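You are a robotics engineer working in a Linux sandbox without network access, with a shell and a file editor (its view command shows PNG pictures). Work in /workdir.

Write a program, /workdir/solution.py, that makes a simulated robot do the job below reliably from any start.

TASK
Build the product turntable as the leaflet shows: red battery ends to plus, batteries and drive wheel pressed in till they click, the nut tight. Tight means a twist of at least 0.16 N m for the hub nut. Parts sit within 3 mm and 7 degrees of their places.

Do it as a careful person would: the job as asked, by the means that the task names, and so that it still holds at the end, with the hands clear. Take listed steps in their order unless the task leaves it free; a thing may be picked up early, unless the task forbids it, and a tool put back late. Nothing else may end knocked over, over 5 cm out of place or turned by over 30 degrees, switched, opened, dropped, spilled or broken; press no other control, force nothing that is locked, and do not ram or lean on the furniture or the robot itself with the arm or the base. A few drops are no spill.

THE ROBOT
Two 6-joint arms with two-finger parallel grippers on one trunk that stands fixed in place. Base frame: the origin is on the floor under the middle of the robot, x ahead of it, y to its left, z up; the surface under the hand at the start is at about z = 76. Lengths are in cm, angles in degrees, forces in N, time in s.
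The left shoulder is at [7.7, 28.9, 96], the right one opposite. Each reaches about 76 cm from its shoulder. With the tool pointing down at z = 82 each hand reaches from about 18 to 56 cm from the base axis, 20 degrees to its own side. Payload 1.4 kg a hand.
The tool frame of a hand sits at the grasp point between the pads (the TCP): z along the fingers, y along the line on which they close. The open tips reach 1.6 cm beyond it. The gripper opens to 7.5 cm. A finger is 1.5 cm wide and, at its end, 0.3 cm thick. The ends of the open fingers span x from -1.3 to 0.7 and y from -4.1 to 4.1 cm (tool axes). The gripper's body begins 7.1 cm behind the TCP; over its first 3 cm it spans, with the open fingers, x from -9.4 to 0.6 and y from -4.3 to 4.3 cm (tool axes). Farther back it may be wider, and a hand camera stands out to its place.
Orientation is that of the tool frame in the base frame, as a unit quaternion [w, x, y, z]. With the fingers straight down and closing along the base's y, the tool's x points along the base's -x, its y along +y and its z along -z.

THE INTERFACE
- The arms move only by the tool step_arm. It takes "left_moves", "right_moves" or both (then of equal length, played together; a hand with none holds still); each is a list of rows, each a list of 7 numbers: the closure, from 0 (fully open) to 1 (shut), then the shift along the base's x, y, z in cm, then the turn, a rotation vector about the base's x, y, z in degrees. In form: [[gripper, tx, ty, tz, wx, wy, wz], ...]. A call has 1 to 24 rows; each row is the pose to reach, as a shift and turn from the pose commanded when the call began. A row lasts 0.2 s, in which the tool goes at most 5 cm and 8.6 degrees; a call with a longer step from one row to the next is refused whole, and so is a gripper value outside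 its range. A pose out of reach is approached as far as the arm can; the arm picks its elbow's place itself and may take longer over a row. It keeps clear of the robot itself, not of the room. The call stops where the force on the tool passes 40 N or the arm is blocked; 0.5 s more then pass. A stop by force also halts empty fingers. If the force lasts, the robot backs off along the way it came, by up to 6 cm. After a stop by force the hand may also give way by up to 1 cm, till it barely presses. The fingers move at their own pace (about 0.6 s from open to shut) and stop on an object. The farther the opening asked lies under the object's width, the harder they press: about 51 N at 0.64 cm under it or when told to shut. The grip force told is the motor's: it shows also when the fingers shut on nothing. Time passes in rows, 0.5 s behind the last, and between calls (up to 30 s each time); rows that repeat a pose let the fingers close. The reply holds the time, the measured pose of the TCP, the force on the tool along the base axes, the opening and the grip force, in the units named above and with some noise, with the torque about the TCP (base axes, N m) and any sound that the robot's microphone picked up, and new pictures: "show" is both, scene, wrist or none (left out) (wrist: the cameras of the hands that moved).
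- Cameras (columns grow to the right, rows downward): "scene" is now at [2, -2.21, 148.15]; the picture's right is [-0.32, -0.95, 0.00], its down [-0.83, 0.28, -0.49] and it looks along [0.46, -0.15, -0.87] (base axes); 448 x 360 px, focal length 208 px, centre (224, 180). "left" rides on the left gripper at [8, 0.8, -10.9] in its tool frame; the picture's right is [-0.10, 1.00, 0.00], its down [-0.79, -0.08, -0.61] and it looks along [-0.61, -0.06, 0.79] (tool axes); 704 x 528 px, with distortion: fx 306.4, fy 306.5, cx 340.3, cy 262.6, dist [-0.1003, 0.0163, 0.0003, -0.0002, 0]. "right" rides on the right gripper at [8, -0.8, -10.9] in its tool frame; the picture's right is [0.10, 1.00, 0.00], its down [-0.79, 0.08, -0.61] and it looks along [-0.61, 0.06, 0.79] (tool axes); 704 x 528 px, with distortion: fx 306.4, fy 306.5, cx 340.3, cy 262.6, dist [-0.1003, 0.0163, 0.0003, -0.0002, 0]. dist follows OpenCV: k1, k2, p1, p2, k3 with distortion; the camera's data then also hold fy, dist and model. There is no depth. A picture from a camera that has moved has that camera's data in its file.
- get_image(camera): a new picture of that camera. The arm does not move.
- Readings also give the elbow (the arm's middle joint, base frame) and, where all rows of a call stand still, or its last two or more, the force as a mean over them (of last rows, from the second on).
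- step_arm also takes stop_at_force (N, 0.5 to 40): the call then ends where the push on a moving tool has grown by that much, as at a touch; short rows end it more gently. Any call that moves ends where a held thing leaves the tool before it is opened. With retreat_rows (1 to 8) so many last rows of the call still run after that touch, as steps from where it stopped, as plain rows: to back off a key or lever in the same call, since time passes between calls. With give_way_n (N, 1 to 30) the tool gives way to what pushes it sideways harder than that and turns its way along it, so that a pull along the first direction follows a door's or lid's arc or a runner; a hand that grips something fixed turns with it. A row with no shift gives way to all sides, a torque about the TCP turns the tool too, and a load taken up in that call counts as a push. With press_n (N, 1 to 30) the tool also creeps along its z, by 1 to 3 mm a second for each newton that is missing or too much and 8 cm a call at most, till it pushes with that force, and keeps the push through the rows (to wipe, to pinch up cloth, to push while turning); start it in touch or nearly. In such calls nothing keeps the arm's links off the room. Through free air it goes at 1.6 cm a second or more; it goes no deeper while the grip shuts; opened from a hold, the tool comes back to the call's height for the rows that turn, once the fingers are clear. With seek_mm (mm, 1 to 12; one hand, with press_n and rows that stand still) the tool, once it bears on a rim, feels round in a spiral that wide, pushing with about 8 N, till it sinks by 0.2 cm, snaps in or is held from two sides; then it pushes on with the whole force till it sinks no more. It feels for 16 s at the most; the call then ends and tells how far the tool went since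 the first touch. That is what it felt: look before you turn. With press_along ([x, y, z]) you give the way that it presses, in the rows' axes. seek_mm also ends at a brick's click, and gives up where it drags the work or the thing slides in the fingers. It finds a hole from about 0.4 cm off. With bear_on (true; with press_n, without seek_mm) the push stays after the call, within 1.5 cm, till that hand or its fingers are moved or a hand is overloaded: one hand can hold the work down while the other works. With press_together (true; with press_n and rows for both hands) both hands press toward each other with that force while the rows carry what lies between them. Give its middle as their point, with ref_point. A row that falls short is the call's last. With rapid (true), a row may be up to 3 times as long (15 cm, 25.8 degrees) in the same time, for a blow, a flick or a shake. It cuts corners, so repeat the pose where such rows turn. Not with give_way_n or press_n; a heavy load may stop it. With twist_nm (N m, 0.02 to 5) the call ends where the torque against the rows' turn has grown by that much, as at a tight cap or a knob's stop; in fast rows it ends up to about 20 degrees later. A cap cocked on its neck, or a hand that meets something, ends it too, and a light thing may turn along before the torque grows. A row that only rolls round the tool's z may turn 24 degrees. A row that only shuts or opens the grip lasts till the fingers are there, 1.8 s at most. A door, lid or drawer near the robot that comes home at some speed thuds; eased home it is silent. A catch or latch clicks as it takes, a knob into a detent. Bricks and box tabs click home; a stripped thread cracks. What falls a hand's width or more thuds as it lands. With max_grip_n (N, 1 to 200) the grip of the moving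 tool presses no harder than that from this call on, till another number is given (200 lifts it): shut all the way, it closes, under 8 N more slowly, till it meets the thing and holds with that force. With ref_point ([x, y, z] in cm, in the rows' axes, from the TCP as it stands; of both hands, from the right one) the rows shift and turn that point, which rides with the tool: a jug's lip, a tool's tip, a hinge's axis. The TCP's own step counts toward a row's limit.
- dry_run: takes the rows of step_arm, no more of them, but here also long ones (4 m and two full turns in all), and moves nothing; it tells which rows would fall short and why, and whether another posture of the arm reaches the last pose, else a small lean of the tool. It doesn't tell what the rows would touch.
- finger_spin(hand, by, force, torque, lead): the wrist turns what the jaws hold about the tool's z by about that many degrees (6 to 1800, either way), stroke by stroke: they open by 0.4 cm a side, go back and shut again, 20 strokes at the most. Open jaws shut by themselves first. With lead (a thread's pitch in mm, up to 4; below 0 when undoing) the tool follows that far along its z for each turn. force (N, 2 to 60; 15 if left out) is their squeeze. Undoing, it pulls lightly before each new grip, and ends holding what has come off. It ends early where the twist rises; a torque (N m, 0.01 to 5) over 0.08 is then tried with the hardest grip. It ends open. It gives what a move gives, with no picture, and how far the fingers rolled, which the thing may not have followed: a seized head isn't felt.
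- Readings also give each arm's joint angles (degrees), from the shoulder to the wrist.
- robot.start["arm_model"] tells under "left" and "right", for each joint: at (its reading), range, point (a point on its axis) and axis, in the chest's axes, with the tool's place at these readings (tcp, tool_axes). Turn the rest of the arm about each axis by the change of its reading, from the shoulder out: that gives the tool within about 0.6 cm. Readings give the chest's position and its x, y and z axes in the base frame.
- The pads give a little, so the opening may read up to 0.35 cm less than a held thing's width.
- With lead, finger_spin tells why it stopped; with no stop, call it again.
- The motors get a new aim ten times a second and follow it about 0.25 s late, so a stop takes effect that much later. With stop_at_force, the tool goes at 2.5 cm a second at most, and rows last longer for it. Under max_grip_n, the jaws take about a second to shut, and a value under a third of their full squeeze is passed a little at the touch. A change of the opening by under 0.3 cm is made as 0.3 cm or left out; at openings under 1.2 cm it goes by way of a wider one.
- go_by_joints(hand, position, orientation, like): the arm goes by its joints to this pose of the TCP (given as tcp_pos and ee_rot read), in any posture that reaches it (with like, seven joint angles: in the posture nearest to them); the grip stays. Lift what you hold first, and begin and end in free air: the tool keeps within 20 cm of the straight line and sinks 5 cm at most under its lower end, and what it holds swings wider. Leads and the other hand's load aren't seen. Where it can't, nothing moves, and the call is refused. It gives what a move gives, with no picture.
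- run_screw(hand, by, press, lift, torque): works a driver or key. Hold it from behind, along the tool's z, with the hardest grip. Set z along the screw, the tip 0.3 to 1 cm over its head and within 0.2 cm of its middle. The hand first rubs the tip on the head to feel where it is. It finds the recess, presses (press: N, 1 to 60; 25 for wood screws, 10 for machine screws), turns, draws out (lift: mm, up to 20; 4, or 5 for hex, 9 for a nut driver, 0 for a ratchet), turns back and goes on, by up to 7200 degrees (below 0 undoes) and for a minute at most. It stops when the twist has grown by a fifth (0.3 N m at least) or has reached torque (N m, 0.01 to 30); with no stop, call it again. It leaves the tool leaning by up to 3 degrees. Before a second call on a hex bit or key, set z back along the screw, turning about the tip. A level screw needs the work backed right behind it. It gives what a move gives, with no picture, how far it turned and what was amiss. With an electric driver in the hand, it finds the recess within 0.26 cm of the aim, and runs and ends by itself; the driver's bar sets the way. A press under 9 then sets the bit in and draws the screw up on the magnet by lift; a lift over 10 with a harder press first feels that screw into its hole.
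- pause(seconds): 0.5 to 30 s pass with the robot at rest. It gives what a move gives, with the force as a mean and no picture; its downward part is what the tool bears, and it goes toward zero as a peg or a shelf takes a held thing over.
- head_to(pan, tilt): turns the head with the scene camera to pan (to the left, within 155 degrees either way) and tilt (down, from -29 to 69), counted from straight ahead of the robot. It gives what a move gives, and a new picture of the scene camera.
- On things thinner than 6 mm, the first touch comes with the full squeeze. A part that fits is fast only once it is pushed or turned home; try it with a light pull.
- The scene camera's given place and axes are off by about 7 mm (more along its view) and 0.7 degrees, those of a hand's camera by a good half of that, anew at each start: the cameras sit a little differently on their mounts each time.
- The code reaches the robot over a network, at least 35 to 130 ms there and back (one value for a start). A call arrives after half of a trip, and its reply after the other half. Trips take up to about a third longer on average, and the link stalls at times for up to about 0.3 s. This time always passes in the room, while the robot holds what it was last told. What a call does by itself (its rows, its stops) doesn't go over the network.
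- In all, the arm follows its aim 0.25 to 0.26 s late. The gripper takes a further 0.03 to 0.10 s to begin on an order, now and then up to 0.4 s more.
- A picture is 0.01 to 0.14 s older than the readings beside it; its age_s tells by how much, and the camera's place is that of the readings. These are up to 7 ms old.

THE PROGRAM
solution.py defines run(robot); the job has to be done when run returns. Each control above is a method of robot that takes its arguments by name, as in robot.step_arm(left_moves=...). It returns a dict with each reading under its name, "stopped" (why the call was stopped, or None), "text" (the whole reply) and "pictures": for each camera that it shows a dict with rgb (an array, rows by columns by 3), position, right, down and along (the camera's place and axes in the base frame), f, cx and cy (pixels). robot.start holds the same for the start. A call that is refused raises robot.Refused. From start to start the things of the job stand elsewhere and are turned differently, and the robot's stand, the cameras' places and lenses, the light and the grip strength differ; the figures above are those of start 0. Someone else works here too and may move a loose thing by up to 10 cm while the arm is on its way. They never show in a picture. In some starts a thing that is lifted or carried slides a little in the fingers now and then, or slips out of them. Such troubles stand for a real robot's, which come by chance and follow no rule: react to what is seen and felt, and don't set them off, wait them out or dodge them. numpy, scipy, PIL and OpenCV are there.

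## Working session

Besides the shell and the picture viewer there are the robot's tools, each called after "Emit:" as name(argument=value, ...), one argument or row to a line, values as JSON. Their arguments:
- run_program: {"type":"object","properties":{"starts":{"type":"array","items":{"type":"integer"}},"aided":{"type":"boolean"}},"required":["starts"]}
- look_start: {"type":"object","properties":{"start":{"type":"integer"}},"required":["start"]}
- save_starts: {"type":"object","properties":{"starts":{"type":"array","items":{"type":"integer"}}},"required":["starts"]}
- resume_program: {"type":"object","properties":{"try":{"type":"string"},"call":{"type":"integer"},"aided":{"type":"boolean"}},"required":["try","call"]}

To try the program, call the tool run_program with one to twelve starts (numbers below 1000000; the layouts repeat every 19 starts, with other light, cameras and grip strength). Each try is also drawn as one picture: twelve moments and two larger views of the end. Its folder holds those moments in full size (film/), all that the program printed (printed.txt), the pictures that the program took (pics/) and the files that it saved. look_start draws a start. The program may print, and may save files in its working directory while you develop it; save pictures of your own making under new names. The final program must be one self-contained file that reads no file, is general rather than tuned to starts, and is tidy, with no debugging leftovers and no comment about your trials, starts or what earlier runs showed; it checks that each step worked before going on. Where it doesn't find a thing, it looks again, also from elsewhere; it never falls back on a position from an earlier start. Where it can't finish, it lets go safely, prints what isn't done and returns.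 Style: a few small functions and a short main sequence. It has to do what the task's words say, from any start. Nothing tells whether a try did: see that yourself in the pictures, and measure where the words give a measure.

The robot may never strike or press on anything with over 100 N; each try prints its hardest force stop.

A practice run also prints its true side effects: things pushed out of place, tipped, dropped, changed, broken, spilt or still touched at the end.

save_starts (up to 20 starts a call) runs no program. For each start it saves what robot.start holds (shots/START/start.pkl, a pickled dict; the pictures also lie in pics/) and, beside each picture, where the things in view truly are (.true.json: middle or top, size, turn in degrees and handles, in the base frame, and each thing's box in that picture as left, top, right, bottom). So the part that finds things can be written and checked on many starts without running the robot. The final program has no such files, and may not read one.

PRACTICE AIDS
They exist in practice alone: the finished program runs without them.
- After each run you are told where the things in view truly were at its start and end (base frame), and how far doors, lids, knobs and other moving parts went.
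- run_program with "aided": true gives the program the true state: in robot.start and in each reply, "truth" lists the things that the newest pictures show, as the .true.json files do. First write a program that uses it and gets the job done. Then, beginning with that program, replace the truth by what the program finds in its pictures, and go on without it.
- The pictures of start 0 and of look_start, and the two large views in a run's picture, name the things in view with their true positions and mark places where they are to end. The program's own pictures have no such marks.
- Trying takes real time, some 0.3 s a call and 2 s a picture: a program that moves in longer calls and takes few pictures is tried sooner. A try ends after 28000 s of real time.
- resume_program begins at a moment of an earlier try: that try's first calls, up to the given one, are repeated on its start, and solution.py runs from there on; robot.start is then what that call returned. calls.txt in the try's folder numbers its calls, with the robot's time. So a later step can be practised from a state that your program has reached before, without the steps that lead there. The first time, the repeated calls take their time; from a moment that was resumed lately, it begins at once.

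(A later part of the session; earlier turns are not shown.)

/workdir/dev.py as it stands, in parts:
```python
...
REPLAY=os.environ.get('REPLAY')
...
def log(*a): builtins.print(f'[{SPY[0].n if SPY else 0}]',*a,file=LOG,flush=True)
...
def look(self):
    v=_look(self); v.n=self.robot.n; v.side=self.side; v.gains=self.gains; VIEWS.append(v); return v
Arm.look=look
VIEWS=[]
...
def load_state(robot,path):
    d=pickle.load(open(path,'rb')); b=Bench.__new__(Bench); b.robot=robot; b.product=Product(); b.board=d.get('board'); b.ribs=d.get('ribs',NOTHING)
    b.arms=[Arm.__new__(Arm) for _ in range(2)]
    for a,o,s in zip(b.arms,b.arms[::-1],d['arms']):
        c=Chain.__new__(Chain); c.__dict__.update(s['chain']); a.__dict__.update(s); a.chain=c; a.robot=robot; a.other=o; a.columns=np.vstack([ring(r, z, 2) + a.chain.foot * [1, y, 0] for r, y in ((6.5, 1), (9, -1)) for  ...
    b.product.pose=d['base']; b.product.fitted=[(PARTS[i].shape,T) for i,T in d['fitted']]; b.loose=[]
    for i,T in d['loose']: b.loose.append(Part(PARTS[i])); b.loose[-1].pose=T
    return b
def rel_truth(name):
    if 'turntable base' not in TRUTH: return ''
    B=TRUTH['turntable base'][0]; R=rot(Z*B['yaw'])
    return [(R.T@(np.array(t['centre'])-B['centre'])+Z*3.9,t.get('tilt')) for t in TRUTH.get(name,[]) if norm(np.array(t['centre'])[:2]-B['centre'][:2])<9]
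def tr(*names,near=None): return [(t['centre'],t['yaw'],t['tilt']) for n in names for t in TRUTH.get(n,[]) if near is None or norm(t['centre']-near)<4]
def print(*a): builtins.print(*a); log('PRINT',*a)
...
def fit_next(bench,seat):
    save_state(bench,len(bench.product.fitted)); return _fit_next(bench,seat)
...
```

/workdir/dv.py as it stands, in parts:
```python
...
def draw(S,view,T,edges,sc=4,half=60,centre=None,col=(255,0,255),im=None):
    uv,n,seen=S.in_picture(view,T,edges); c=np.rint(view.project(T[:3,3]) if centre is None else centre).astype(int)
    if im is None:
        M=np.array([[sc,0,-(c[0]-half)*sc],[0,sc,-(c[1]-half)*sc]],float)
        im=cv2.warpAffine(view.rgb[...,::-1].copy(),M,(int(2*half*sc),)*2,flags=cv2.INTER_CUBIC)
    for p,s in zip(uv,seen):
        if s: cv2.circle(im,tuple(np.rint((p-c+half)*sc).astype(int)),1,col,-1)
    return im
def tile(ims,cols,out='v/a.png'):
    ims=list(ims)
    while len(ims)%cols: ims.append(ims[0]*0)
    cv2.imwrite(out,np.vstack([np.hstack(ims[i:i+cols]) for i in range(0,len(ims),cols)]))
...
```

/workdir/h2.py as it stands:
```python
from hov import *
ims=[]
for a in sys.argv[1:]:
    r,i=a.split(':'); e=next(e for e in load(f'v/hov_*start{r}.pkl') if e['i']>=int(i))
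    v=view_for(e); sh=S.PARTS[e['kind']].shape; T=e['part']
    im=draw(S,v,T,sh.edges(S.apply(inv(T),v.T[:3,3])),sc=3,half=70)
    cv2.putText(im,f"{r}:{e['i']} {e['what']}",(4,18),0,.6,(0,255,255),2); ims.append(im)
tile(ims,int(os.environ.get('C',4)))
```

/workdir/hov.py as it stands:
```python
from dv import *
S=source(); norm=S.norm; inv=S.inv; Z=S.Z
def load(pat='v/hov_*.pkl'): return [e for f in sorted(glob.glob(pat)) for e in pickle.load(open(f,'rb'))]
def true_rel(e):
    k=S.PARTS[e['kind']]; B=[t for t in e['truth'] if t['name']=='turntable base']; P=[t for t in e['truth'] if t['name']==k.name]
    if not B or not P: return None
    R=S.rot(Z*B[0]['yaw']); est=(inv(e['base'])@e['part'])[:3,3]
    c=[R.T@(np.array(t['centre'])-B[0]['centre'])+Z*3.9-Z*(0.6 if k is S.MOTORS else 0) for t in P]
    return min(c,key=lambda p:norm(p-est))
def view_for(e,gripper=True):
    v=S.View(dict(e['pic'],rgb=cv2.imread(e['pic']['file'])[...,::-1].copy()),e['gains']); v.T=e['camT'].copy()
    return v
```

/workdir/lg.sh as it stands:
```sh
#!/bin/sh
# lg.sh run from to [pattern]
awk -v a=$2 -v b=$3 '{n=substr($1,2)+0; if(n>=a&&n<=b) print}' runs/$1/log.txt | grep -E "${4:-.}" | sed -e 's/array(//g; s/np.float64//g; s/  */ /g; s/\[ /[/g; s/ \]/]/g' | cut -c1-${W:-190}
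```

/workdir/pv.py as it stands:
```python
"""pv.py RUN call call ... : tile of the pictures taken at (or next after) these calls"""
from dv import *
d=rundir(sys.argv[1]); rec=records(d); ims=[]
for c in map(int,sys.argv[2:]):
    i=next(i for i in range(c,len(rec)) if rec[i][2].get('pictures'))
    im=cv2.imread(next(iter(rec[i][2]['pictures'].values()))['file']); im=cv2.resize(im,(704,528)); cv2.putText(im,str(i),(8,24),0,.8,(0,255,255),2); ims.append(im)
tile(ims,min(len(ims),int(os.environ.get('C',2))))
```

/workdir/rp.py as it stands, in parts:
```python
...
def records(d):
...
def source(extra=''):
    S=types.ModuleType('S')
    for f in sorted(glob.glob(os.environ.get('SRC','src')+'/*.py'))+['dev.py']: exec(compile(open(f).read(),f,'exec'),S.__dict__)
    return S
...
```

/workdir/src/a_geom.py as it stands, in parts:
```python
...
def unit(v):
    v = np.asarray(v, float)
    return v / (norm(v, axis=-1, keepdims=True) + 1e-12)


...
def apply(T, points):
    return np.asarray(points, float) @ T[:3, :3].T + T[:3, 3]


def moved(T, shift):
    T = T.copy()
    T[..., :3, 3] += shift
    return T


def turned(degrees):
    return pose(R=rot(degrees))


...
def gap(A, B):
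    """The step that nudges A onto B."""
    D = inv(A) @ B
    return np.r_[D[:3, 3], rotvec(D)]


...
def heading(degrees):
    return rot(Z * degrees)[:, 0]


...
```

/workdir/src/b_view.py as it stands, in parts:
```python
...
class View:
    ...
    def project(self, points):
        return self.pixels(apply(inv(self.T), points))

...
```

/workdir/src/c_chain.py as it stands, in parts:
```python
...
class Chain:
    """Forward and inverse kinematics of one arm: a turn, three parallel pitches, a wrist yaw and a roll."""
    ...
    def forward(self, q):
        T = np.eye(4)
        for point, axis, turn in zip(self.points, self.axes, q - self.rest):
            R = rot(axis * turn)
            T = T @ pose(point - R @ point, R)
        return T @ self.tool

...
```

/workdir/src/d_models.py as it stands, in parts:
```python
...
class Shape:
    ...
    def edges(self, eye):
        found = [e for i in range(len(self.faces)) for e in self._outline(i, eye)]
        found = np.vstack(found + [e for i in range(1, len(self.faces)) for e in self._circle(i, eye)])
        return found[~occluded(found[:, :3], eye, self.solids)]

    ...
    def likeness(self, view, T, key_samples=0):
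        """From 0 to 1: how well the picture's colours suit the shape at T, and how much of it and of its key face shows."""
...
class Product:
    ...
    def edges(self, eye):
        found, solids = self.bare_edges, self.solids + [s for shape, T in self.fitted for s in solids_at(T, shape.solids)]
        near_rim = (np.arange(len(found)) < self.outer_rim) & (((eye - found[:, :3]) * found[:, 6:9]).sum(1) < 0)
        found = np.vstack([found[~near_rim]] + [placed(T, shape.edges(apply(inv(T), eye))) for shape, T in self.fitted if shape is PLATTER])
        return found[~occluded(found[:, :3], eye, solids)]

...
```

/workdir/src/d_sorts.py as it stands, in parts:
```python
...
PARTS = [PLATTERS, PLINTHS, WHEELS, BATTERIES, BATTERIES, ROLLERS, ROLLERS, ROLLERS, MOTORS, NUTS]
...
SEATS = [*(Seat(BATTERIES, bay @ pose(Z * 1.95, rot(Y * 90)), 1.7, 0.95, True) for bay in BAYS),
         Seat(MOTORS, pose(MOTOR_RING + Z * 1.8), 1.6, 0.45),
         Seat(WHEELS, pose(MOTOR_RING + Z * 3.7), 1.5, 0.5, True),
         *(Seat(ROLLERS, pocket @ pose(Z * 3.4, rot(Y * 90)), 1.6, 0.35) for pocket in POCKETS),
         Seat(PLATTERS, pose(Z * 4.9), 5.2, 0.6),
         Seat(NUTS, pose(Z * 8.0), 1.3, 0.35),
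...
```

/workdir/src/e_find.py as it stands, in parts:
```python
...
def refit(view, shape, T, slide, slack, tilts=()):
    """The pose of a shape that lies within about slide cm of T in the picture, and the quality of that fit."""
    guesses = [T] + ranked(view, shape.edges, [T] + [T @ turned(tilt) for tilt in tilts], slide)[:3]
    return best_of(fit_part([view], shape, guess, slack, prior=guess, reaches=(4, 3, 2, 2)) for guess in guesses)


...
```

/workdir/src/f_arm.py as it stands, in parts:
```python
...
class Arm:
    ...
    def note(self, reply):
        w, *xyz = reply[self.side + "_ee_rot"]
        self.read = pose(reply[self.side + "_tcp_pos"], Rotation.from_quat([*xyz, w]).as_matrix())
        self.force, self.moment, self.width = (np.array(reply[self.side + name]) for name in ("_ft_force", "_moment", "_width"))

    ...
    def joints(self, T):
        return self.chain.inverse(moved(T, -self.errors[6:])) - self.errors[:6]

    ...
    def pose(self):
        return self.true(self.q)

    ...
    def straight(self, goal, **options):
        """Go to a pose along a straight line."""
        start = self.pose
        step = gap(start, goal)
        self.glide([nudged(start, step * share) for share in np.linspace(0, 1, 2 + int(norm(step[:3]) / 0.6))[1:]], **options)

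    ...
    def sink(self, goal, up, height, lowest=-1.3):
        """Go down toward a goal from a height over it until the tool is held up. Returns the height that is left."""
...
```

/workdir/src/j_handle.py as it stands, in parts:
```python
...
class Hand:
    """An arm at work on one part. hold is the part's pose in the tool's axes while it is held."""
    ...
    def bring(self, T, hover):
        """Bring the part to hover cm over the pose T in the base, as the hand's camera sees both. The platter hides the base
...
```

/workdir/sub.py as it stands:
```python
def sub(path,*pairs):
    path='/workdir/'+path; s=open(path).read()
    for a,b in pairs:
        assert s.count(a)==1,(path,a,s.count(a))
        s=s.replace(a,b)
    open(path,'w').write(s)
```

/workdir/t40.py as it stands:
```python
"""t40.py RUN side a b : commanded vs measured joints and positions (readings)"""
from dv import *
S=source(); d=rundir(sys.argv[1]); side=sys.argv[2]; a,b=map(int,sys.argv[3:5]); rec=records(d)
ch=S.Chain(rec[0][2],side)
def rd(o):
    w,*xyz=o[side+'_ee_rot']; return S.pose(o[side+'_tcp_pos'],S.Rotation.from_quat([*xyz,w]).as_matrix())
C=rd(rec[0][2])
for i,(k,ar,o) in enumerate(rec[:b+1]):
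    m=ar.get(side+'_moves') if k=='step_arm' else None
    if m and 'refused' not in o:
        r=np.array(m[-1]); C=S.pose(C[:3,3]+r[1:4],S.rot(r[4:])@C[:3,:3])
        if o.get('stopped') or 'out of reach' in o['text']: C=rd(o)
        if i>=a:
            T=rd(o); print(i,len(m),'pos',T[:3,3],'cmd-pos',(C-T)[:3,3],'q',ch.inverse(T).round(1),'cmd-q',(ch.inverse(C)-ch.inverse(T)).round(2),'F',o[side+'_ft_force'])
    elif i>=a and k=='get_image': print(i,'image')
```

```bash
cd /workdir
python3 - <<'E'
from sub import sub
sub('dev.py',("v.gains=self.gains; VIEWS.append(v); return v","v.gains=self.gains; REPLAY and VIEWS.append(v); return v"))
E
cat > ex.py <<'E'
def seek(arm,up,press,mm=6,rows=2):
    o=arm.robot.step_arm(**{arm.side+'_moves':[[arm.closure,0,0,0,0,0,0]]*rows},press_n=press,seek_mm=mm,press_along=(-up).tolist(),max_grip_n=200 if False else None) if False else \
      arm.robot.step_arm(**{arm.side+'_moves':[[arm.closure,0,0,0,0,0,0]]*rows},press_n=press,seek_mm=mm,press_along=(-up).tolist())
    arm.note(o); arm.heard+=str(o.get('heard') or ''); return o
def resync(arm,up):
    for k in range(3):
        o=arm.robot.step_arm(**{arm.side+'_moves':[[arm.closure,*(-up*d).tolist(),0,0,0] for d in (.3,.6,.9,1.2)]},stop_at_force=1)
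        arm.note(o); log('resync',arm.force,arm.pose[:3,3])
        if o['stopped']: break
    arm.aim=arm.q
TR=[0]
def feel_in(self,T,seat):
    arm,base=self.arm,self.bench.product.pose; up=base[:3,2]
    n=1 if seat.clicks or self.name in('roller',) else 3
    for k in range(n):
        TR[0]+=1
        if k: self.bring(T,seat.hover); base=self.bench.product.pose
        goal=base@T@inv(self.hold); off=heading(TR[0]*100)*0.3
        left=arm.sink(moved(goal,off),up,seat.hover)
        log('sunk',round(left,2),'off',off,arm.force,(arm.pose-goal)[:3,3],rel_truth(self.name),tr('turntable base'))
        for _ in range(3):
            if left<=seat.entered and not seat.clicks or 'snap' in arm.heard: break
            o=seek(arm,up,18 if seat.clicks else 6); left=(arm.pose-goal)[:3,3]@up
            log('seek',round(left,2),o['time_s'],arm.force,(arm.pose-goal)[:3,3],arm.heard,rel_truth(self.name),tr('turntable base'))
            resync(arm,up); left=(arm.pose-goal)[:3,3]@up
        if k<n-1:
            arm.straight(moved(arm.pose,up*(seat.hover+.5-left))); log('up',(arm.pose-goal)[:3,3],arm.aim-arm.q,tr('turntable base'))
    return left<=seat.entered and (not seat.clicks or 'snap' in arm.heard)
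Hand.feel_in=feel_in
def _run(robot):
    b=load_state(robot,'/workdir/runs/032_start44/state_0.pkl')
    for seat in SEATS[:5]+SEATS[7:9]: fit_next(b,seat)
E
./mk.sh
```

```text
(no output)
```

Emit:
resume_program(
  try="032_start44",
  call=28,
  aided=true,
)

```text
start 44: the program crashed; ended at 1148 s after 509 calls; force stops 0; side effects: none; picture: runs/033_start44/film.png
truly, at the start (base frame, cm): turntable base middle [45.4, -1.7, 80.7], turned -85.0 degrees; roller middle [60.3, 12.0, 77.8], turned -47.0 degrees; roller middle [45.7, 11.0, 78.5], turned 68.0 degrees; roller middle [49.3, 13.1, 78.6], turned -113.0 degrees; motor middle [59.1, 18.4, 78.4], turned -172.0 degrees; platter middle [43.4, -26.8, 78.2], turned 97.0 degrees; plinth middle [60.5, -13.7, 78.9], turned 132.0 degrees; battery middle [34.6, -7.3, 77.5], turned 88.0 degrees; battery middle [47.3, -12.9, 77.5], turned -3.0 degrees; drive wheel middle [43.9, 21.4, 77.3], turned -85.0 degrees; hub nut middle [58.2, 24.8, 77.5], turned -24.0 degrees; ribbed parts board middle [45.1, 13.3, 77.2], turned -85.0 degrees; birch work board middle [47.5, -3.8, 76.4], turned -85.0 degrees
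truly, at the end (base frame, cm): turntable base middle [45.4, -1.7, 80.7], turned -85.0 degrees; roller middle [60.4, 12.0, 77.8], turned -47.0 degrees; roller middle [45.8, 10.9, 78.4], turned 78.0 degrees; motor middle [38.5, -12.4, 78.0], turned -1.0 degrees; platter middle [43.4, -26.8, 78.2], turned 97.0 degrees; plinth middle [60.6, -13.7, 78.9], turned 132.0 degrees; battery middle [48.0, -0.3, 78.7], turned -85.0 degrees; battery middle [42.7, -0.8, 78.7], turned -84.0 degrees; drive wheel middle [43.9, 21.4, 77.3], turned -85.0 degrees; hub nut middle [58.2, 24.8, 77.5], turned -24.0 degrees; birch work board middle [47.6, -3.8, 76.4], turned -85.0 degrees; ribbed parts board middle [45.1, 13.3, 77.2], turned -85.0 degrees; demonstration ear block middle [61.5, 48.4, 78.1], turned -90.0 degrees; turntable leaflet middle [81.6, 10.5, 89.3], turned -79.0 degrees
truly, parts that move: right mouse button slides from 0 (shut) to 1 (open) mm: -0 at the start, -0 to -0 on the way, -0 at the end; camera swivel arm turns from -90 (shut) to 90 (open) degrees: -0 at the start, -0 to -0 on the way, -0 at the end; mouse wheel turns from 0 (shut) to 360 (open) degrees: -0 at the start, -0 to -0 on the way, -0 at the end; left mouse button slides from 0 (shut) to 1 (open) mm: -0 at the start, -0 to -0 on the way, -0 at the end; camera head turns from -45 (shut) to 45 (open) degrees: -0 at the start, -0 to -0 on the way, -0 at the end
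Trying again: the left arm doesn't get to its aim.
Trying again: the motor doesn't sit right.
Trying again: the right arm was stopped: stopped in row 6 (right hand): the held thing left the tool; the commanded pose is now the measured one.
Trying again: the motor isn't where it was.
Trying again: the motor isn't where it was.
Trying again: the motor isn't where it was.
Trying again: the motor isn't where it was.
Trying again: the motor isn't where it was.
Trying again: the motor isn't where it was.
Traceback (most recent call last):
  File "solution.py", line 1629, in run
    try: _run(Spy(robot))
         ~~~~^^^^^^^^^^^^
  File "solution.py", line 1663, in _run
    for seat in SEATS[:5]+SEATS[7:9]: fit_next(b,seat)
                                      ~~~~~~~~^^^^^^^^
  File "solution.py", line 1625, in fit_next
    save_state(bench,len(bench.product.fitted)); return _fit_next(bench,seat)
                                                        ~~~~~~~~~^^^^^^^^^^^^
  File "solution.py", line 1513, in fit_next
    raise Trouble(f"the {seat.kind.name} could not be fitted")
<run_path>.Trouble: the motor could not be fitted
```

```bash
cd /workdir; W=260 ./lg.sh 033_start44 0 400 'PRINT|sunk|seek|resync|plan|>>|confirm|up |miss' | sed 's/stopped in row/row/g; s/the commanded pose is now the measured one/CMD=MEAS/g' | head -90
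```

```text
[5] plan battery to 0 right grip 60 take 0.1 end 6.9 total 7.1 direct 7.1 [47.5 0.66 78.65] [0.1 -0.99 0.]
[23] miss [0.1 -0.02 -0.19] [-0.01 -0.2 -0.75]
[30] sunk 0.18 off [-0.05 0.3 0.] [-4.6 -3.8 4.6] [-0.13 0.27 0.18] [([-1.17, 2.71, 2.3]), 7)] [([45.4, -1.6, 80.7], -85.0, 0)]
[31] >> step_arm row 2 (right hand): it sank and bears again, or is held from two sides; CMD=MEAS the right tool went since the first touch: [0.0, -0.04, -0.41] / heard: snap / row 2 (right hand): it sank
[31] seek -0.12 100.0 [0.7 0.6 0.2] [-0.1 0.2 -0.12] snap [([-1.17, 2.71, 1.9]), 7)] [([45.4, -1.6, 80.7], -85.0, 0)]
[32] >> step_arm row 2 (right hand): the force on the tool changed by as much as was asked; the commanded pose now lies on the row's line, as far along as the tool got row 2 (right hand): the force on the tool changed by as much as was as
[32] resync [1.3 0.6 0.2] [47.54 0.78 80.3]
[40] plan battery to 0 left grip 45 take 1.6 end 3.8 total 5.4 direct 5.4 [41.93 0.13 78.88] [0.11 -0.99 -0.]
[59] miss [0.01 0.21 0.04] [-0. 0.21 0.08]
[65] miss [-0.02 0.14 0.05] [-0. -0.02 0.15]
[71] sunk 0.4 off [-0.28 -0.1 0.] [-1.4 2.8 7.3] [-0.15 0.1 0.4] [([-1.17, 2.71, 1.9]), 7), ([-1.14, -2.71, 2.4]), 10)] [([45.4, -1.6, 80.7], -85.0, 0)]
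[72] >> step_arm row 2 (left hand): it sank and bears again, or is held from two sides; CMD=MEAS the left tool went since the first touch: [0.04, 0.04, -0.46] / heard: snap / row 2 (left hand): it sank an
[72] seek -0.01 159.7 [-0.3 -1.1 -0.8] [-0.08 0.2 -0.01] snap [([-1.17, 2.71, 1.9]), 7), ([-1.14, -2.71, 1.9]), 9)] [([45.4, -1.6, 80.7], -85.0, 0)]
[73] >> step_arm row 2 (left hand): the force on the tool changed by as much as was asked; the commanded pose now lies on the row's line, as far along as the tool got row 2 (left hand): the force on the tool changed by as much as was aske
[73] resync [-0.1 -0.2 -0.2] [41.62 0.85 80.48]
[81] plan motor to 0 left grip 4 take 0.2 end 2.5 total 2.6 direct 2.6 [45.46 -7.04 78.73] [0. 0.01 1.]
[102] miss [0.05 -0.17 -0.2] [0.4 -0. -0.]
[107] miss [-0.07 0.04 -0.06] [0.02 -0.16 -0.]
[108] sunk 2.06 off [0.15 -0.26 0.] [-3.3 3.3 0.1] [0.26 -0.43 2.06] [([6.45, 0.34, 4.4]), 1)] [([45.4, -1.6, 80.7], -85.0, 0)]
[109] >> step_arm None the left tool went since the first touch: [0.14, -0.08, -0.05]
[109] seek 0.67 229.1 [-4.2 6. 8.3] [0.24 -0.49 0.67] [([6.37, 0.55, 3.3]), 3)] [([45.4, -1.7, 80.7], -85.0, 0)]
[110] >> step_arm row 1 (left hand): the force on the tool changed by as much as was asked; the commanded pose now lies on the row's line, as far along as the tool got row 1 (left hand): the force on the tool changed by as much as was ask
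[110] resync [1.1 -1.3 1.2] [45.73 -7.28 82.26]
[111] >> step_arm None the left tool went since the first touch: [0.21, -0.12, 0.0]
[111] seek 0.65 248.1 [-4.6 5.2 8.1] [0.52 -0.46 0.65] [([6.61, 0.93, 3.4]), 6)] [([45.4, -1.7, 80.7], -85.0, 0)]
[112] >> step_arm row 2 (left hand): the force on the tool changed by as much as was asked; the commanded pose now lies on the row's line, as far along as the tool got row 2 (left hand): the force on the tool changed by as much as was ask
[112] resync [0.2 -0.7 0.3] [45.93 -7.26 82.2]
[113] >> step_arm None the left tool went since the first touch: [0.23, -0.04, -0.04]
[113] seek 0.68 266.9 [-4.6 8.3 8.3] [0.6 -0.84 0.67] [([6.64, 1.33, 3.4]), 8)] [([45.4, -1.7, 80.7], -85.0, 0)]
[114] >> step_arm row 1 (left hand): the force on the tool changed by as much as was asked; the commanded pose now lies on the row's line, as far along as the tool got row 1 (left hand): the force on the tool changed by as much as was ask
[114] resync [0.2 -0.7 0.3] [46.07 -7.39 82.22]
[115] up [0.79 -0.7 2.] [-0.16 -1.62 -0.66 0.96 0.67 0.04] [([45.4, -1.7, 80.7], -85.0, 0)]
[126] miss [-0.15 0.12 -0.33] [-0.18 1.19 -0.01]
[131] PRINT Trying again: the left arm doesn't get to its aim.
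[152] plan motor to 0 left grip 4 take -0.0 end 2.9 total 2.9 direct 2.9 [45.62 -6.66 78.54] [0. -0. 1.]
[179] miss [0.01 -0. -0.11] [0.39 0.46 -0.]
[187] sunk -0.09 off [-0.23 0.19 0.] [0.6 -2.3 4.9] [-0.05 0.13 -0.09] [([5.92, -0.02, 2.5]), 1)] [([45.4, -1.7, 80.7], -85.0, 0)]
[188] up [0.06 0.22 1.81] [-0.09 -1.72 -0.84 1.31 0.76 -0.05] [([45.4, -1.7, 80.7], -85.0, 0)]
[194] miss [0.18 -0.09 0.22] [-0.32 0.21 -0.]
[197] miss [0.01 0.06 0.13] [-0.15 -0.4 -0.]
[202] sunk 0.99 off [-0.15 -0.26 0.] [3.7 -6.1 5.] [0.03 -0.29 0.99] [([6.13, 0.07, 3.3]), 1)] [([45.4, -1.7, 80.7], -85.0, 0)]
[203] >> step_arm None the left tool went since the first touch: [0.26, -0.13, 0.0]
[203] seek 0.74 403.0 [-5.2 6.3 8.] [0.26 -0.31 0.74] [([6.26, 0.46, 3.4]), 4)] [([45.4, -1.7, 80.7], -85.0, 0)]
[204] >> step_arm row 2 (left hand): the force on the tool changed by as much as was asked; the commanded pose now lies on the row's line, as far along as the tool got row 2 (left hand): the force on the tool changed by as much as was ask
[204] resync [1.4 -1.4 -0.2] [45.8 -7.02 81.89]
[205] >> step_arm None the left tool went since the first touch: [0.12, -0.03, -0.02]
[205] seek 0.71 421.5 [-4.5 4.9 8.7] [0.39 -0.16 0.7] [([6.18, 0.66, 3.4]), 8)] [([45.4, -1.7, 80.7], -85.0, 0)]
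[206] >> step_arm row 2 (left hand): the force on the tool changed by as much as was asked; the commanded pose now lies on the row's line, as far along as the tool got row 2 (left hand): the force on the tool changed by as much as was ask
[206] resync [0.5 -1.1 0.6] [45.94 -6.96 81.87]
[207] >> step_arm None the left tool went since the first touch: [0.11, -0.13, 0.01]
[207] seek 0.75 440.5 [-2.2 2. 9.] [0.53 -0.21 0.75] [([6.31, 0.95, 3.4]), 12)] [([45.4, -1.7, 80.7], -85.0, 0)]
[208] >> step_arm row 2 (left hand): the force on the tool changed by as much as was asked; the commanded pose now lies on the row's line, as far along as the tool got row 2 (left hand): the force on the tool changed by as much as was ask
[208] resync [1.6 -1.3 0.] [46.09 -6.99 81.89]
[209] up [0.73 -0.07 2.37] [-0.03 -1.41 -1.02 0.81 0.89 -0.04] [([45.4, -1.7, 80.7], -85.0, 0)]
[218] miss [-0.09 0.12 -0.15] [0.9 -3.03 -0.09]
[223] miss [0.05 -0.3 0.07] [-4.14 12.93 -1.63]
[226] miss [-0.13 0.2 -0.29] [-0.11 1.32 -0.02]
[228] miss [-0.04 0.06 -0.08] [-0.14 0.53 -0.]
[229] sunk 2.16 off [0.28 -0.1 0.] [-1.2 2.5 0.] [0.67 -0.62 2.16] [([6.7 , 0.82, 4.9]), 12)] [([45.4, -1.7, 80.7], -85.0, 0)]
[230] >> step_arm None the left tool went since the first touch: [0.26, -0.08, 0.0]
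[230] seek 0.54 481.2 [-4.1 7.3 8.2] [1.19 -0.69 0.53] [([6.85, 1.41, 3.6]), 17)] [([45.4, -1.7, 80.7], -85.0, 0)]
[231] >> step_arm row 2 (left hand): the force on the tool changed by as much as was asked; the commanded pose now lies on the row's line, as far along as the tool got row 2 (left hand): the force on the tool changed by as much as was ask
[231] resync [1.1 -2. 1.] [46.59 -7.52 81.99]
[232] >> step_arm None the left tool went since the first touch: [-0.03, 0.07, -0.31]
[232] seek 0.19 500.6 [0.5 6.3 8.6] [1.17 -0.95 0.18] [([6.69, 1.92, 3.5]), 31)] [([45.4, -1.7, 80.7], -85.0, 0)]
[233] >> step_arm row 1 (left hand): the force on the tool changed by as much as was asked; the commanded pose now lies on the row's line, as far along as the tool got row 1 (left hand): the force on the tool changed by as much as was ask
[233] resync [0.8 -1.4 0.4] [46.74 -7.86 81.85]
[234] >> step_arm row 2 (left hand): it sank and bears again, or is held from two sides; CMD=MEAS the left tool went since the first touch: [0.33, 0.58, -0.73] / row 2 (left hand): it sank and bears again
[234] seek 0.01 506.4 [2.6 -6.2 1.8] [1.92 -0.05 -0.01] [([6.14, 2.47, 2.9]), 33)] [([45.4, -1.7, 80.7], -85.0, 0)]
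[235] >> step_arm row 1 (left hand): the force on the tool changed by as much as was asked; the commanded pose now lies on the row's line, as far along as the tool got row 1 (left hand): the force on the tool changed by as much as was ask
[235] resync [1.6 -2. -0.1] [47.07 -7.26 81.13]
[239] confirm 0.26 [0.01 0.07 0.02] [0.42 -0.01 -0.] [([5.71, 3.31, 2.4]), 0)]
[242] confirm 0.0 [0.1 -0.02 0.1] [-0.54 0.62 -0.] [([5.71, 3.31, 2.4]), 0)]
[244] confirm 0.0 [-0. -0.08 -0.04] [-0.31 0.85 0.] [([5.71, 3.31, 2.4]), 0)]
[244] PRINT Trying again: the motor doesn't sit right.
[251] confirm 0.0 [-0.06 0.02 -0.1] [0.04 0.05 -0.] [([5.71, 3.31, 2.4]), 0)]
[254] confirm 0.0 [0.05 -0.02 0.07] [0.2 -0.14 0.] [([5.71, 3.31, 2.4]), 0)]
[256] confirm 0.0 [-0.02 -0.13 -0.08] [0.35 0.16 0.] [([5.71, 3.31, 2.4]), 0)]
[318] plan motor to 0 right grip 4 take 3.2 end 1.3 total 4.5 direct 4.5 [45.88 -6.98 78.88] [-0. 0. 1.]
[332] >> step_arm row 6 (right hand): the held thing left the tool; CMD=MEAS row 6 (right hand): the held thing left the tool; CMD=MEAS
[332] PRINT Trying again: the right arm was stopped: row 6 (right hand): the held thing left the tool; CMD=MEAS.
[397] plan motor to 19 left grip 14 take 10.9 end 1.8 total 21.9 direct inf [38.12 -12.41 78.21] [0.34 0. 0.94]
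```

```bash
cd /workdir; cat > pj3.py <<'E'
import pickle,numpy as np,sys
np.set_printoptions(suppress=True,precision=2,linewidth=200)
D=pickle.load(open('v/joints.pkl','rb'))
for j in (1,2,3,0,4,5):
  print('joint',j)
  for k,rows in D.items():
    A=[];y=[]
    for x in rows:
        if x['bad']: break
        dq=(x['q']-x['q0'])[j]; c=x['cmd'][:,j]; last=c[-1]-c[max(0,len(c)-3)]
        if abs(dq)>(1.5 if j else .6) and last*dq>0 and x['F'][2]<4:
            r=(np.linalg.norm(x['T'][:2,3]-[6,30 if k[1]=='left' else -30])-42)/10; s=np.sign(dq)
            A.append([1,s,r,s*r]); y.append((x['cmd'][-1]-x['q'])[j])
    if len(y)>35:
        A,y=np.array(A),np.array(y); p=np.linalg.lstsq(A,y,rcond=None)[0]; print('  ',k[0][-2:],k[1][0],len(y),'mid %.2f fr %.2f mid/r %.2f fr/r %.2f'%tuple(p),'res %.2f'%(y-A@p).std())
E
python3 pj3.py
```

```text
joint 1
   40 l 49 mid -0.18 fr 1.00 mid/r -0.24 fr/r 0.01 res 0.38
   40 r 76 mid -0.37 fr 0.67 mid/r -0.04 fr/r 0.08 res 0.47
   41 l 50 mid 0.01 fr 0.84 mid/r -0.05 fr/r 0.11 res 0.45
   42 l 123 mid 0.06 fr 1.11 mid/r -0.27 fr/r -0.10 res 0.28
   44 l 55 mid -0.22 fr 0.96 mid/r -0.26 fr/r -0.05 res 0.56
   48 l 50 mid -0.05 fr 0.91 mid/r -0.04 fr/r 0.06 res 0.38
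   48 r 137 mid -0.45 fr 0.89 mid/r -0.34 fr/r -0.05 res 0.79
   49 l 73 mid -0.13 fr 0.98 mid/r -0.04 fr/r 0.16 res 0.25
   49 r 56 mid -0.08 fr 0.83 mid/r -0.06 fr/r 0.16 res 0.26
   50 r 149 mid -0.61 fr 0.95 mid/r -0.07 fr/r 0.19 res 0.30
   56 l 77 mid 0.27 fr 0.58 mid/r 0.14 fr/r -0.05 res 0.49
   56 r 142 mid -0.15 fr 0.91 mid/r -0.11 fr/r 0.11 res 0.48
joint 2
   40 l 59 mid -0.27 fr 0.84 mid/r 0.47 fr/r -0.35 res 0.54
   40 r 74 mid -0.04 fr 0.38 mid/r 0.10 fr/r -0.13 res 0.53
   41 l 48 mid -0.46 fr 0.70 mid/r -0.09 fr/r -0.27 res 0.84
   42 l 120 mid -0.81 fr 1.26 mid/r 0.72 fr/r -0.71 res 0.46
   44 l 79 mid 0.02 fr 0.47 mid/r 0.12 fr/r -0.18 res 0.66
   48 l 49 mid -0.10 fr 0.30 mid/r -0.21 fr/r -0.03 res 0.71
   48 r 221 mid 1.07 fr -0.02 mid/r 0.41 fr/r -0.09 res 1.17
   49 l 65 mid -0.18 fr 0.54 mid/r 0.03 fr/r -0.10 res 0.43
   49 r 58 mid -0.18 fr 0.51 mid/r 0.06 fr/r -0.09 res 0.41
   50 r 182 mid 0.49 fr 0.48 mid/r 0.28 fr/r 0.01 res 0.43
   56 l 72 mid -0.35 fr 0.38 mid/r -0.14 fr/r -0.10 res 0.88
   56 r 141 mid -0.17 fr 0.30 mid/r -0.13 fr/r -0.02 res 0.74
joint 3
   40 l 53 mid -0.15 fr 0.59 mid/r -0.17 fr/r -0.07 res 0.37
   40 r 74 mid 0.08 fr 0.52 mid/r -0.16 fr/r 0.04 res 0.46
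   41 l 53 mid -0.01 fr 0.74 mid/r 0.18 fr/r -0.31 res 0.62
   42 l 126 mid 0.08 fr 0.62 mid/r -0.04 fr/r -0.01 res 0.37
   44 l 71 mid -0.11 fr 0.54 mid/r -0.10 fr/r -0.14 res 0.47
   48 l 49 mid 0.01 fr 0.46 mid/r 0.07 fr/r -0.22 res 0.61
   48 r 180 mid -0.37 fr 0.33 mid/r -0.25 fr/r -0.27 res 0.77
   49 l 70 mid -0.05 fr 0.58 mid/r -0.06 fr/r -0.05 res 0.34
   49 r 55 mid 0.10 fr 0.49 mid/r -0.02 fr/r 0.04 res 0.31
   50 r 142 mid -0.18 fr 0.44 mid/r -0.27 fr/r -0.07 res 0.52
   56 l 84 mid 0.08 fr 0.56 mid/r 0.07 fr/r -0.15 res 0.48
   56 r 140 mid 0.05 fr 0.42 mid/r 0.04 fr/r -0.06 res 0.53
joint 0
   40 l 40 mid -0.00 fr 0.25 mid/r 0.03 fr/r -0.04 res 0.10
   40 r 70 mid 0.06 fr 0.29 mid/r -0.05 fr/r -0.07 res 0.20
   41 l 42 mid 0.01 fr 0.23 mid/r -0.04 fr/r -0.07 res 0.14
   42 l 102 mid 0.07 fr 0.31 mid/r 0.01 fr/r -0.05 res 0.15
   44 l 41 mid 0.05 fr 0.25 mid/r -0.02 fr/r -0.02 res 0.09
   48 l 37 mid -0.03 fr 0.23 mid/r -0.00 fr/r -0.01 res 0.12
   48 r 77 mid -0.01 fr 0.32 mid/r -0.01 fr/r -0.09 res 0.18
   49 l 60 mid 0.06 fr 0.23 mid/r -0.06 fr/r -0.02 res 0.14
   49 r 58 mid -0.02 fr 0.26 mid/r -0.02 fr/r 0.00 res 0.14
   50 r 155 mid 0.51 fr 0.13 mid/r 0.10 fr/r -0.25 res 0.19
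   56 l 42 mid -0.00 fr 0.29 mid/r -0.01 fr/r -0.02 res 0.20
   56 r 74 mid -0.05 fr 0.26 mid/r -0.01 fr/r -0.04 res 0.22
joint 4
   40 r 44 mid -0.33 fr 0.54 mid/r 0.02 fr/r 0.05 res 0.33
   42 l 76 mid 0.06 fr 0.56 mid/r 0.03 fr/r 0.03 res 0.33
   48 r 52 mid 0.03 fr 0.44 mid/r -0.01 fr/r -0.02 res 0.24
   56 r 51 mid -0.07 fr 0.51 mid/r 0.07 fr/r -0.06 res 0.17
joint 5
   40 r 70 mid -0.20 fr 0.41 mid/r 0.02 fr/r -0.00 res 0.20
   42 l 85 mid -0.01 fr 0.39 mid/r 0.07 fr/r 0.01 res 0.18
   48 r 62 mid -0.35 fr 0.40 mid/r 0.12 fr/r 0.00 res 0.26
   49 l 41 mid 0.02 fr 0.39 mid/r -0.06 fr/r 0.01 res 0.18
   49 r 39 mid -0.03 fr 0.32 mid/r -0.03 fr/r 0.01 res 0.16
   50 r 182 mid 0.75 fr 0.49 mid/r 0.16 fr/r -0.05 res 0.36
   56 l 41 mid 0.05 fr 0.41 mid/r 0.05 fr/r 0.06 res 0.25
   56 r 70 mid -0.01 fr 0.34 mid/r -0.01 fr/r -0.08 res 0.23
```

```bash
cd /workdir; cat > pj4.py <<'E'
from dv import *
S=source(); D=pickle.load(open('v/joints.pkl','rb')); FR=np.array([.26,.95,.5,.55,.5,.39]); out=[]
for k,rows in D.items():
    ch=S.Chain(records('runs/'+k[0])[0][2],k[1]); stop=min([x['i'] for s in('left','right') for x in D[k[0],s] if x['bad']]+[9999])
    for x in rows:
        if x['i']>=stop: break
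        dq=x['q']-x['q0']; c=x['cmd']; last=c[-1]-c[max(0,len(c)-3)]
        if (abs(dq[1:4])>1.2).all() and (last[1:4]*dq[1:4]>0).all() and x['F'][2]<4:
            r=c[-1]-x['q']-FR*np.sign(dq); r[[0,4,5]]=0
            A,B=ch.forward(x['q']),ch.forward(x['q']+r); o=S.unit((A[:3,3]-ch.foot)*[1,1,0]); d=(B-A)[:3,3]
            step=np.linalg.norm((ch.forward(c[-1])-ch.forward(c[-2]))[:3,3])
            out.append([d@o,d[2],r[1:4].sum(),x['q'][2],len(c)-1,step,np.sign(dq[1]),np.sign(dq[2]),np.sign(dq[3])])
a=np.array(out); print(len(a),'mean',a.mean(0)[:3],'sd',a.std(0)[:3])
for name,m in(('elbow<45',a[:,3]<45),('45-80',(a[:,3]>=45)&(a[:,3]<80)),('>80',a[:,3]>=80),('rows<5',a[:,4]<5),('rows>=10',a[:,4]>=10),('step<1',a[:,5]<1),('step>2',a[:,5]>2),('lift+',a[:,6]>0),('lift-',a[:,6]<0),('el+',a[:,7]>0),('el-',a[:,7]<0)):
    print(name,m.sum(),'mean',a[m].mean(0)[:3],'sd',a[m].std(0)[:3],'mad',np.median(abs(a[m]-np.median(a[m],0)),0)[:3]*1.48)
E
python3 pj4.py
```

```text
591 mean [ 0.06  0.13 -0.16] sd [0.15 0.26 0.44]
elbow<45 66 mean [ 0.06  0.2  -0.28] sd [0.2  0.37 0.57] mad [0.22 0.22 0.56]
45-80 224 mean [ 0.07  0.21 -0.27] sd [0.17 0.28 0.45] mad [0.12 0.14 0.31]
>80 301 mean [ 0.06  0.06 -0.05] sd [0.12 0.17 0.37] mad [0.11 0.2  0.42]
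rows<5 98 mean [ 0.09  0.18 -0.28] sd [0.12 0.26 0.42] mad [0.1  0.2  0.39]
rows>=10 239 mean [ 0.05  0.08 -0.06] sd [0.15 0.19 0.41] mad [0.13 0.2  0.45]
step<1 194 mean [ 0.08  0.19 -0.29] sd [0.15 0.25 0.43] mad [0.11 0.18 0.37]
step>2 334 mean [ 0.05  0.08 -0.06] sd [0.14 0.21 0.4 ] mad [0.12 0.19 0.44]
lift+ 278 mean [ 0.08  0.2  -0.28] sd [0.18 0.25 0.43] mad [0.13 0.12 0.31]
lift- 313 mean [ 0.05  0.08 -0.05] sd [0.12 0.25 0.42] mad [0.11 0.21 0.42]
el+ 335 mean [ 0.07  0.11 -0.1 ] sd [0.14 0.28 0.44] mad [0.12 0.2  0.45]
el- 256 mean [ 0.05  0.16 -0.24] sd [0.17 0.22 0.42] mad [0.11 0.15 0.36]
```

```bash
cd /workdir; cat v/h1.txt v/h2.txt | wc -l; cat > h3.py <<'E'
from hov import *
ims=[]
for a in sys.argv[1:]:
    r,i=a.split(':'); e=next(e for e in load(f'v/hov_*start{r}.pkl') if e['i']>=int(i))
    v=view_for(e); sh=S.PARTS[e['kind']].shape; hold=e['before'][0]
    if hold is None:
        p=[x for x in load(f'v/hov_*start{r}.pkl') if x['i']<e['i']][-1]; hold=inv(e['grip'])
    T0=e['tool']@hold; c=hold[1,:3]; slack=np.r_[0.2-0.15*abs(c),.5+2*abs(c)]
    ims.append(draw(S,v,T0,sh.edges(S.apply(inv(T0),v.T[:3,3])),sc=4,half=52))
    for tilt in(0,5,10):
        T,q=S.refit(v,sh,T0@S.turned(c*tilt),.8,slack); lk=sh.likeness(v,T)
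        im=draw(S,v,T,sh.edges(S.apply(inv(T),v.T[:3,3])),sc=4,half=52,centre=v.project(T0[:3,3])); cv2.putText(im,f"{tilt} q{q:.2f} lk{lk:.2f} {S.gap(T0,T).round(1)}",(4,18),0,.5,(0,255,255),1); ims.append(im)
tile(ims,4)
E
python3 h3.py 40:49 42:74 50:44
```

```text
8
```

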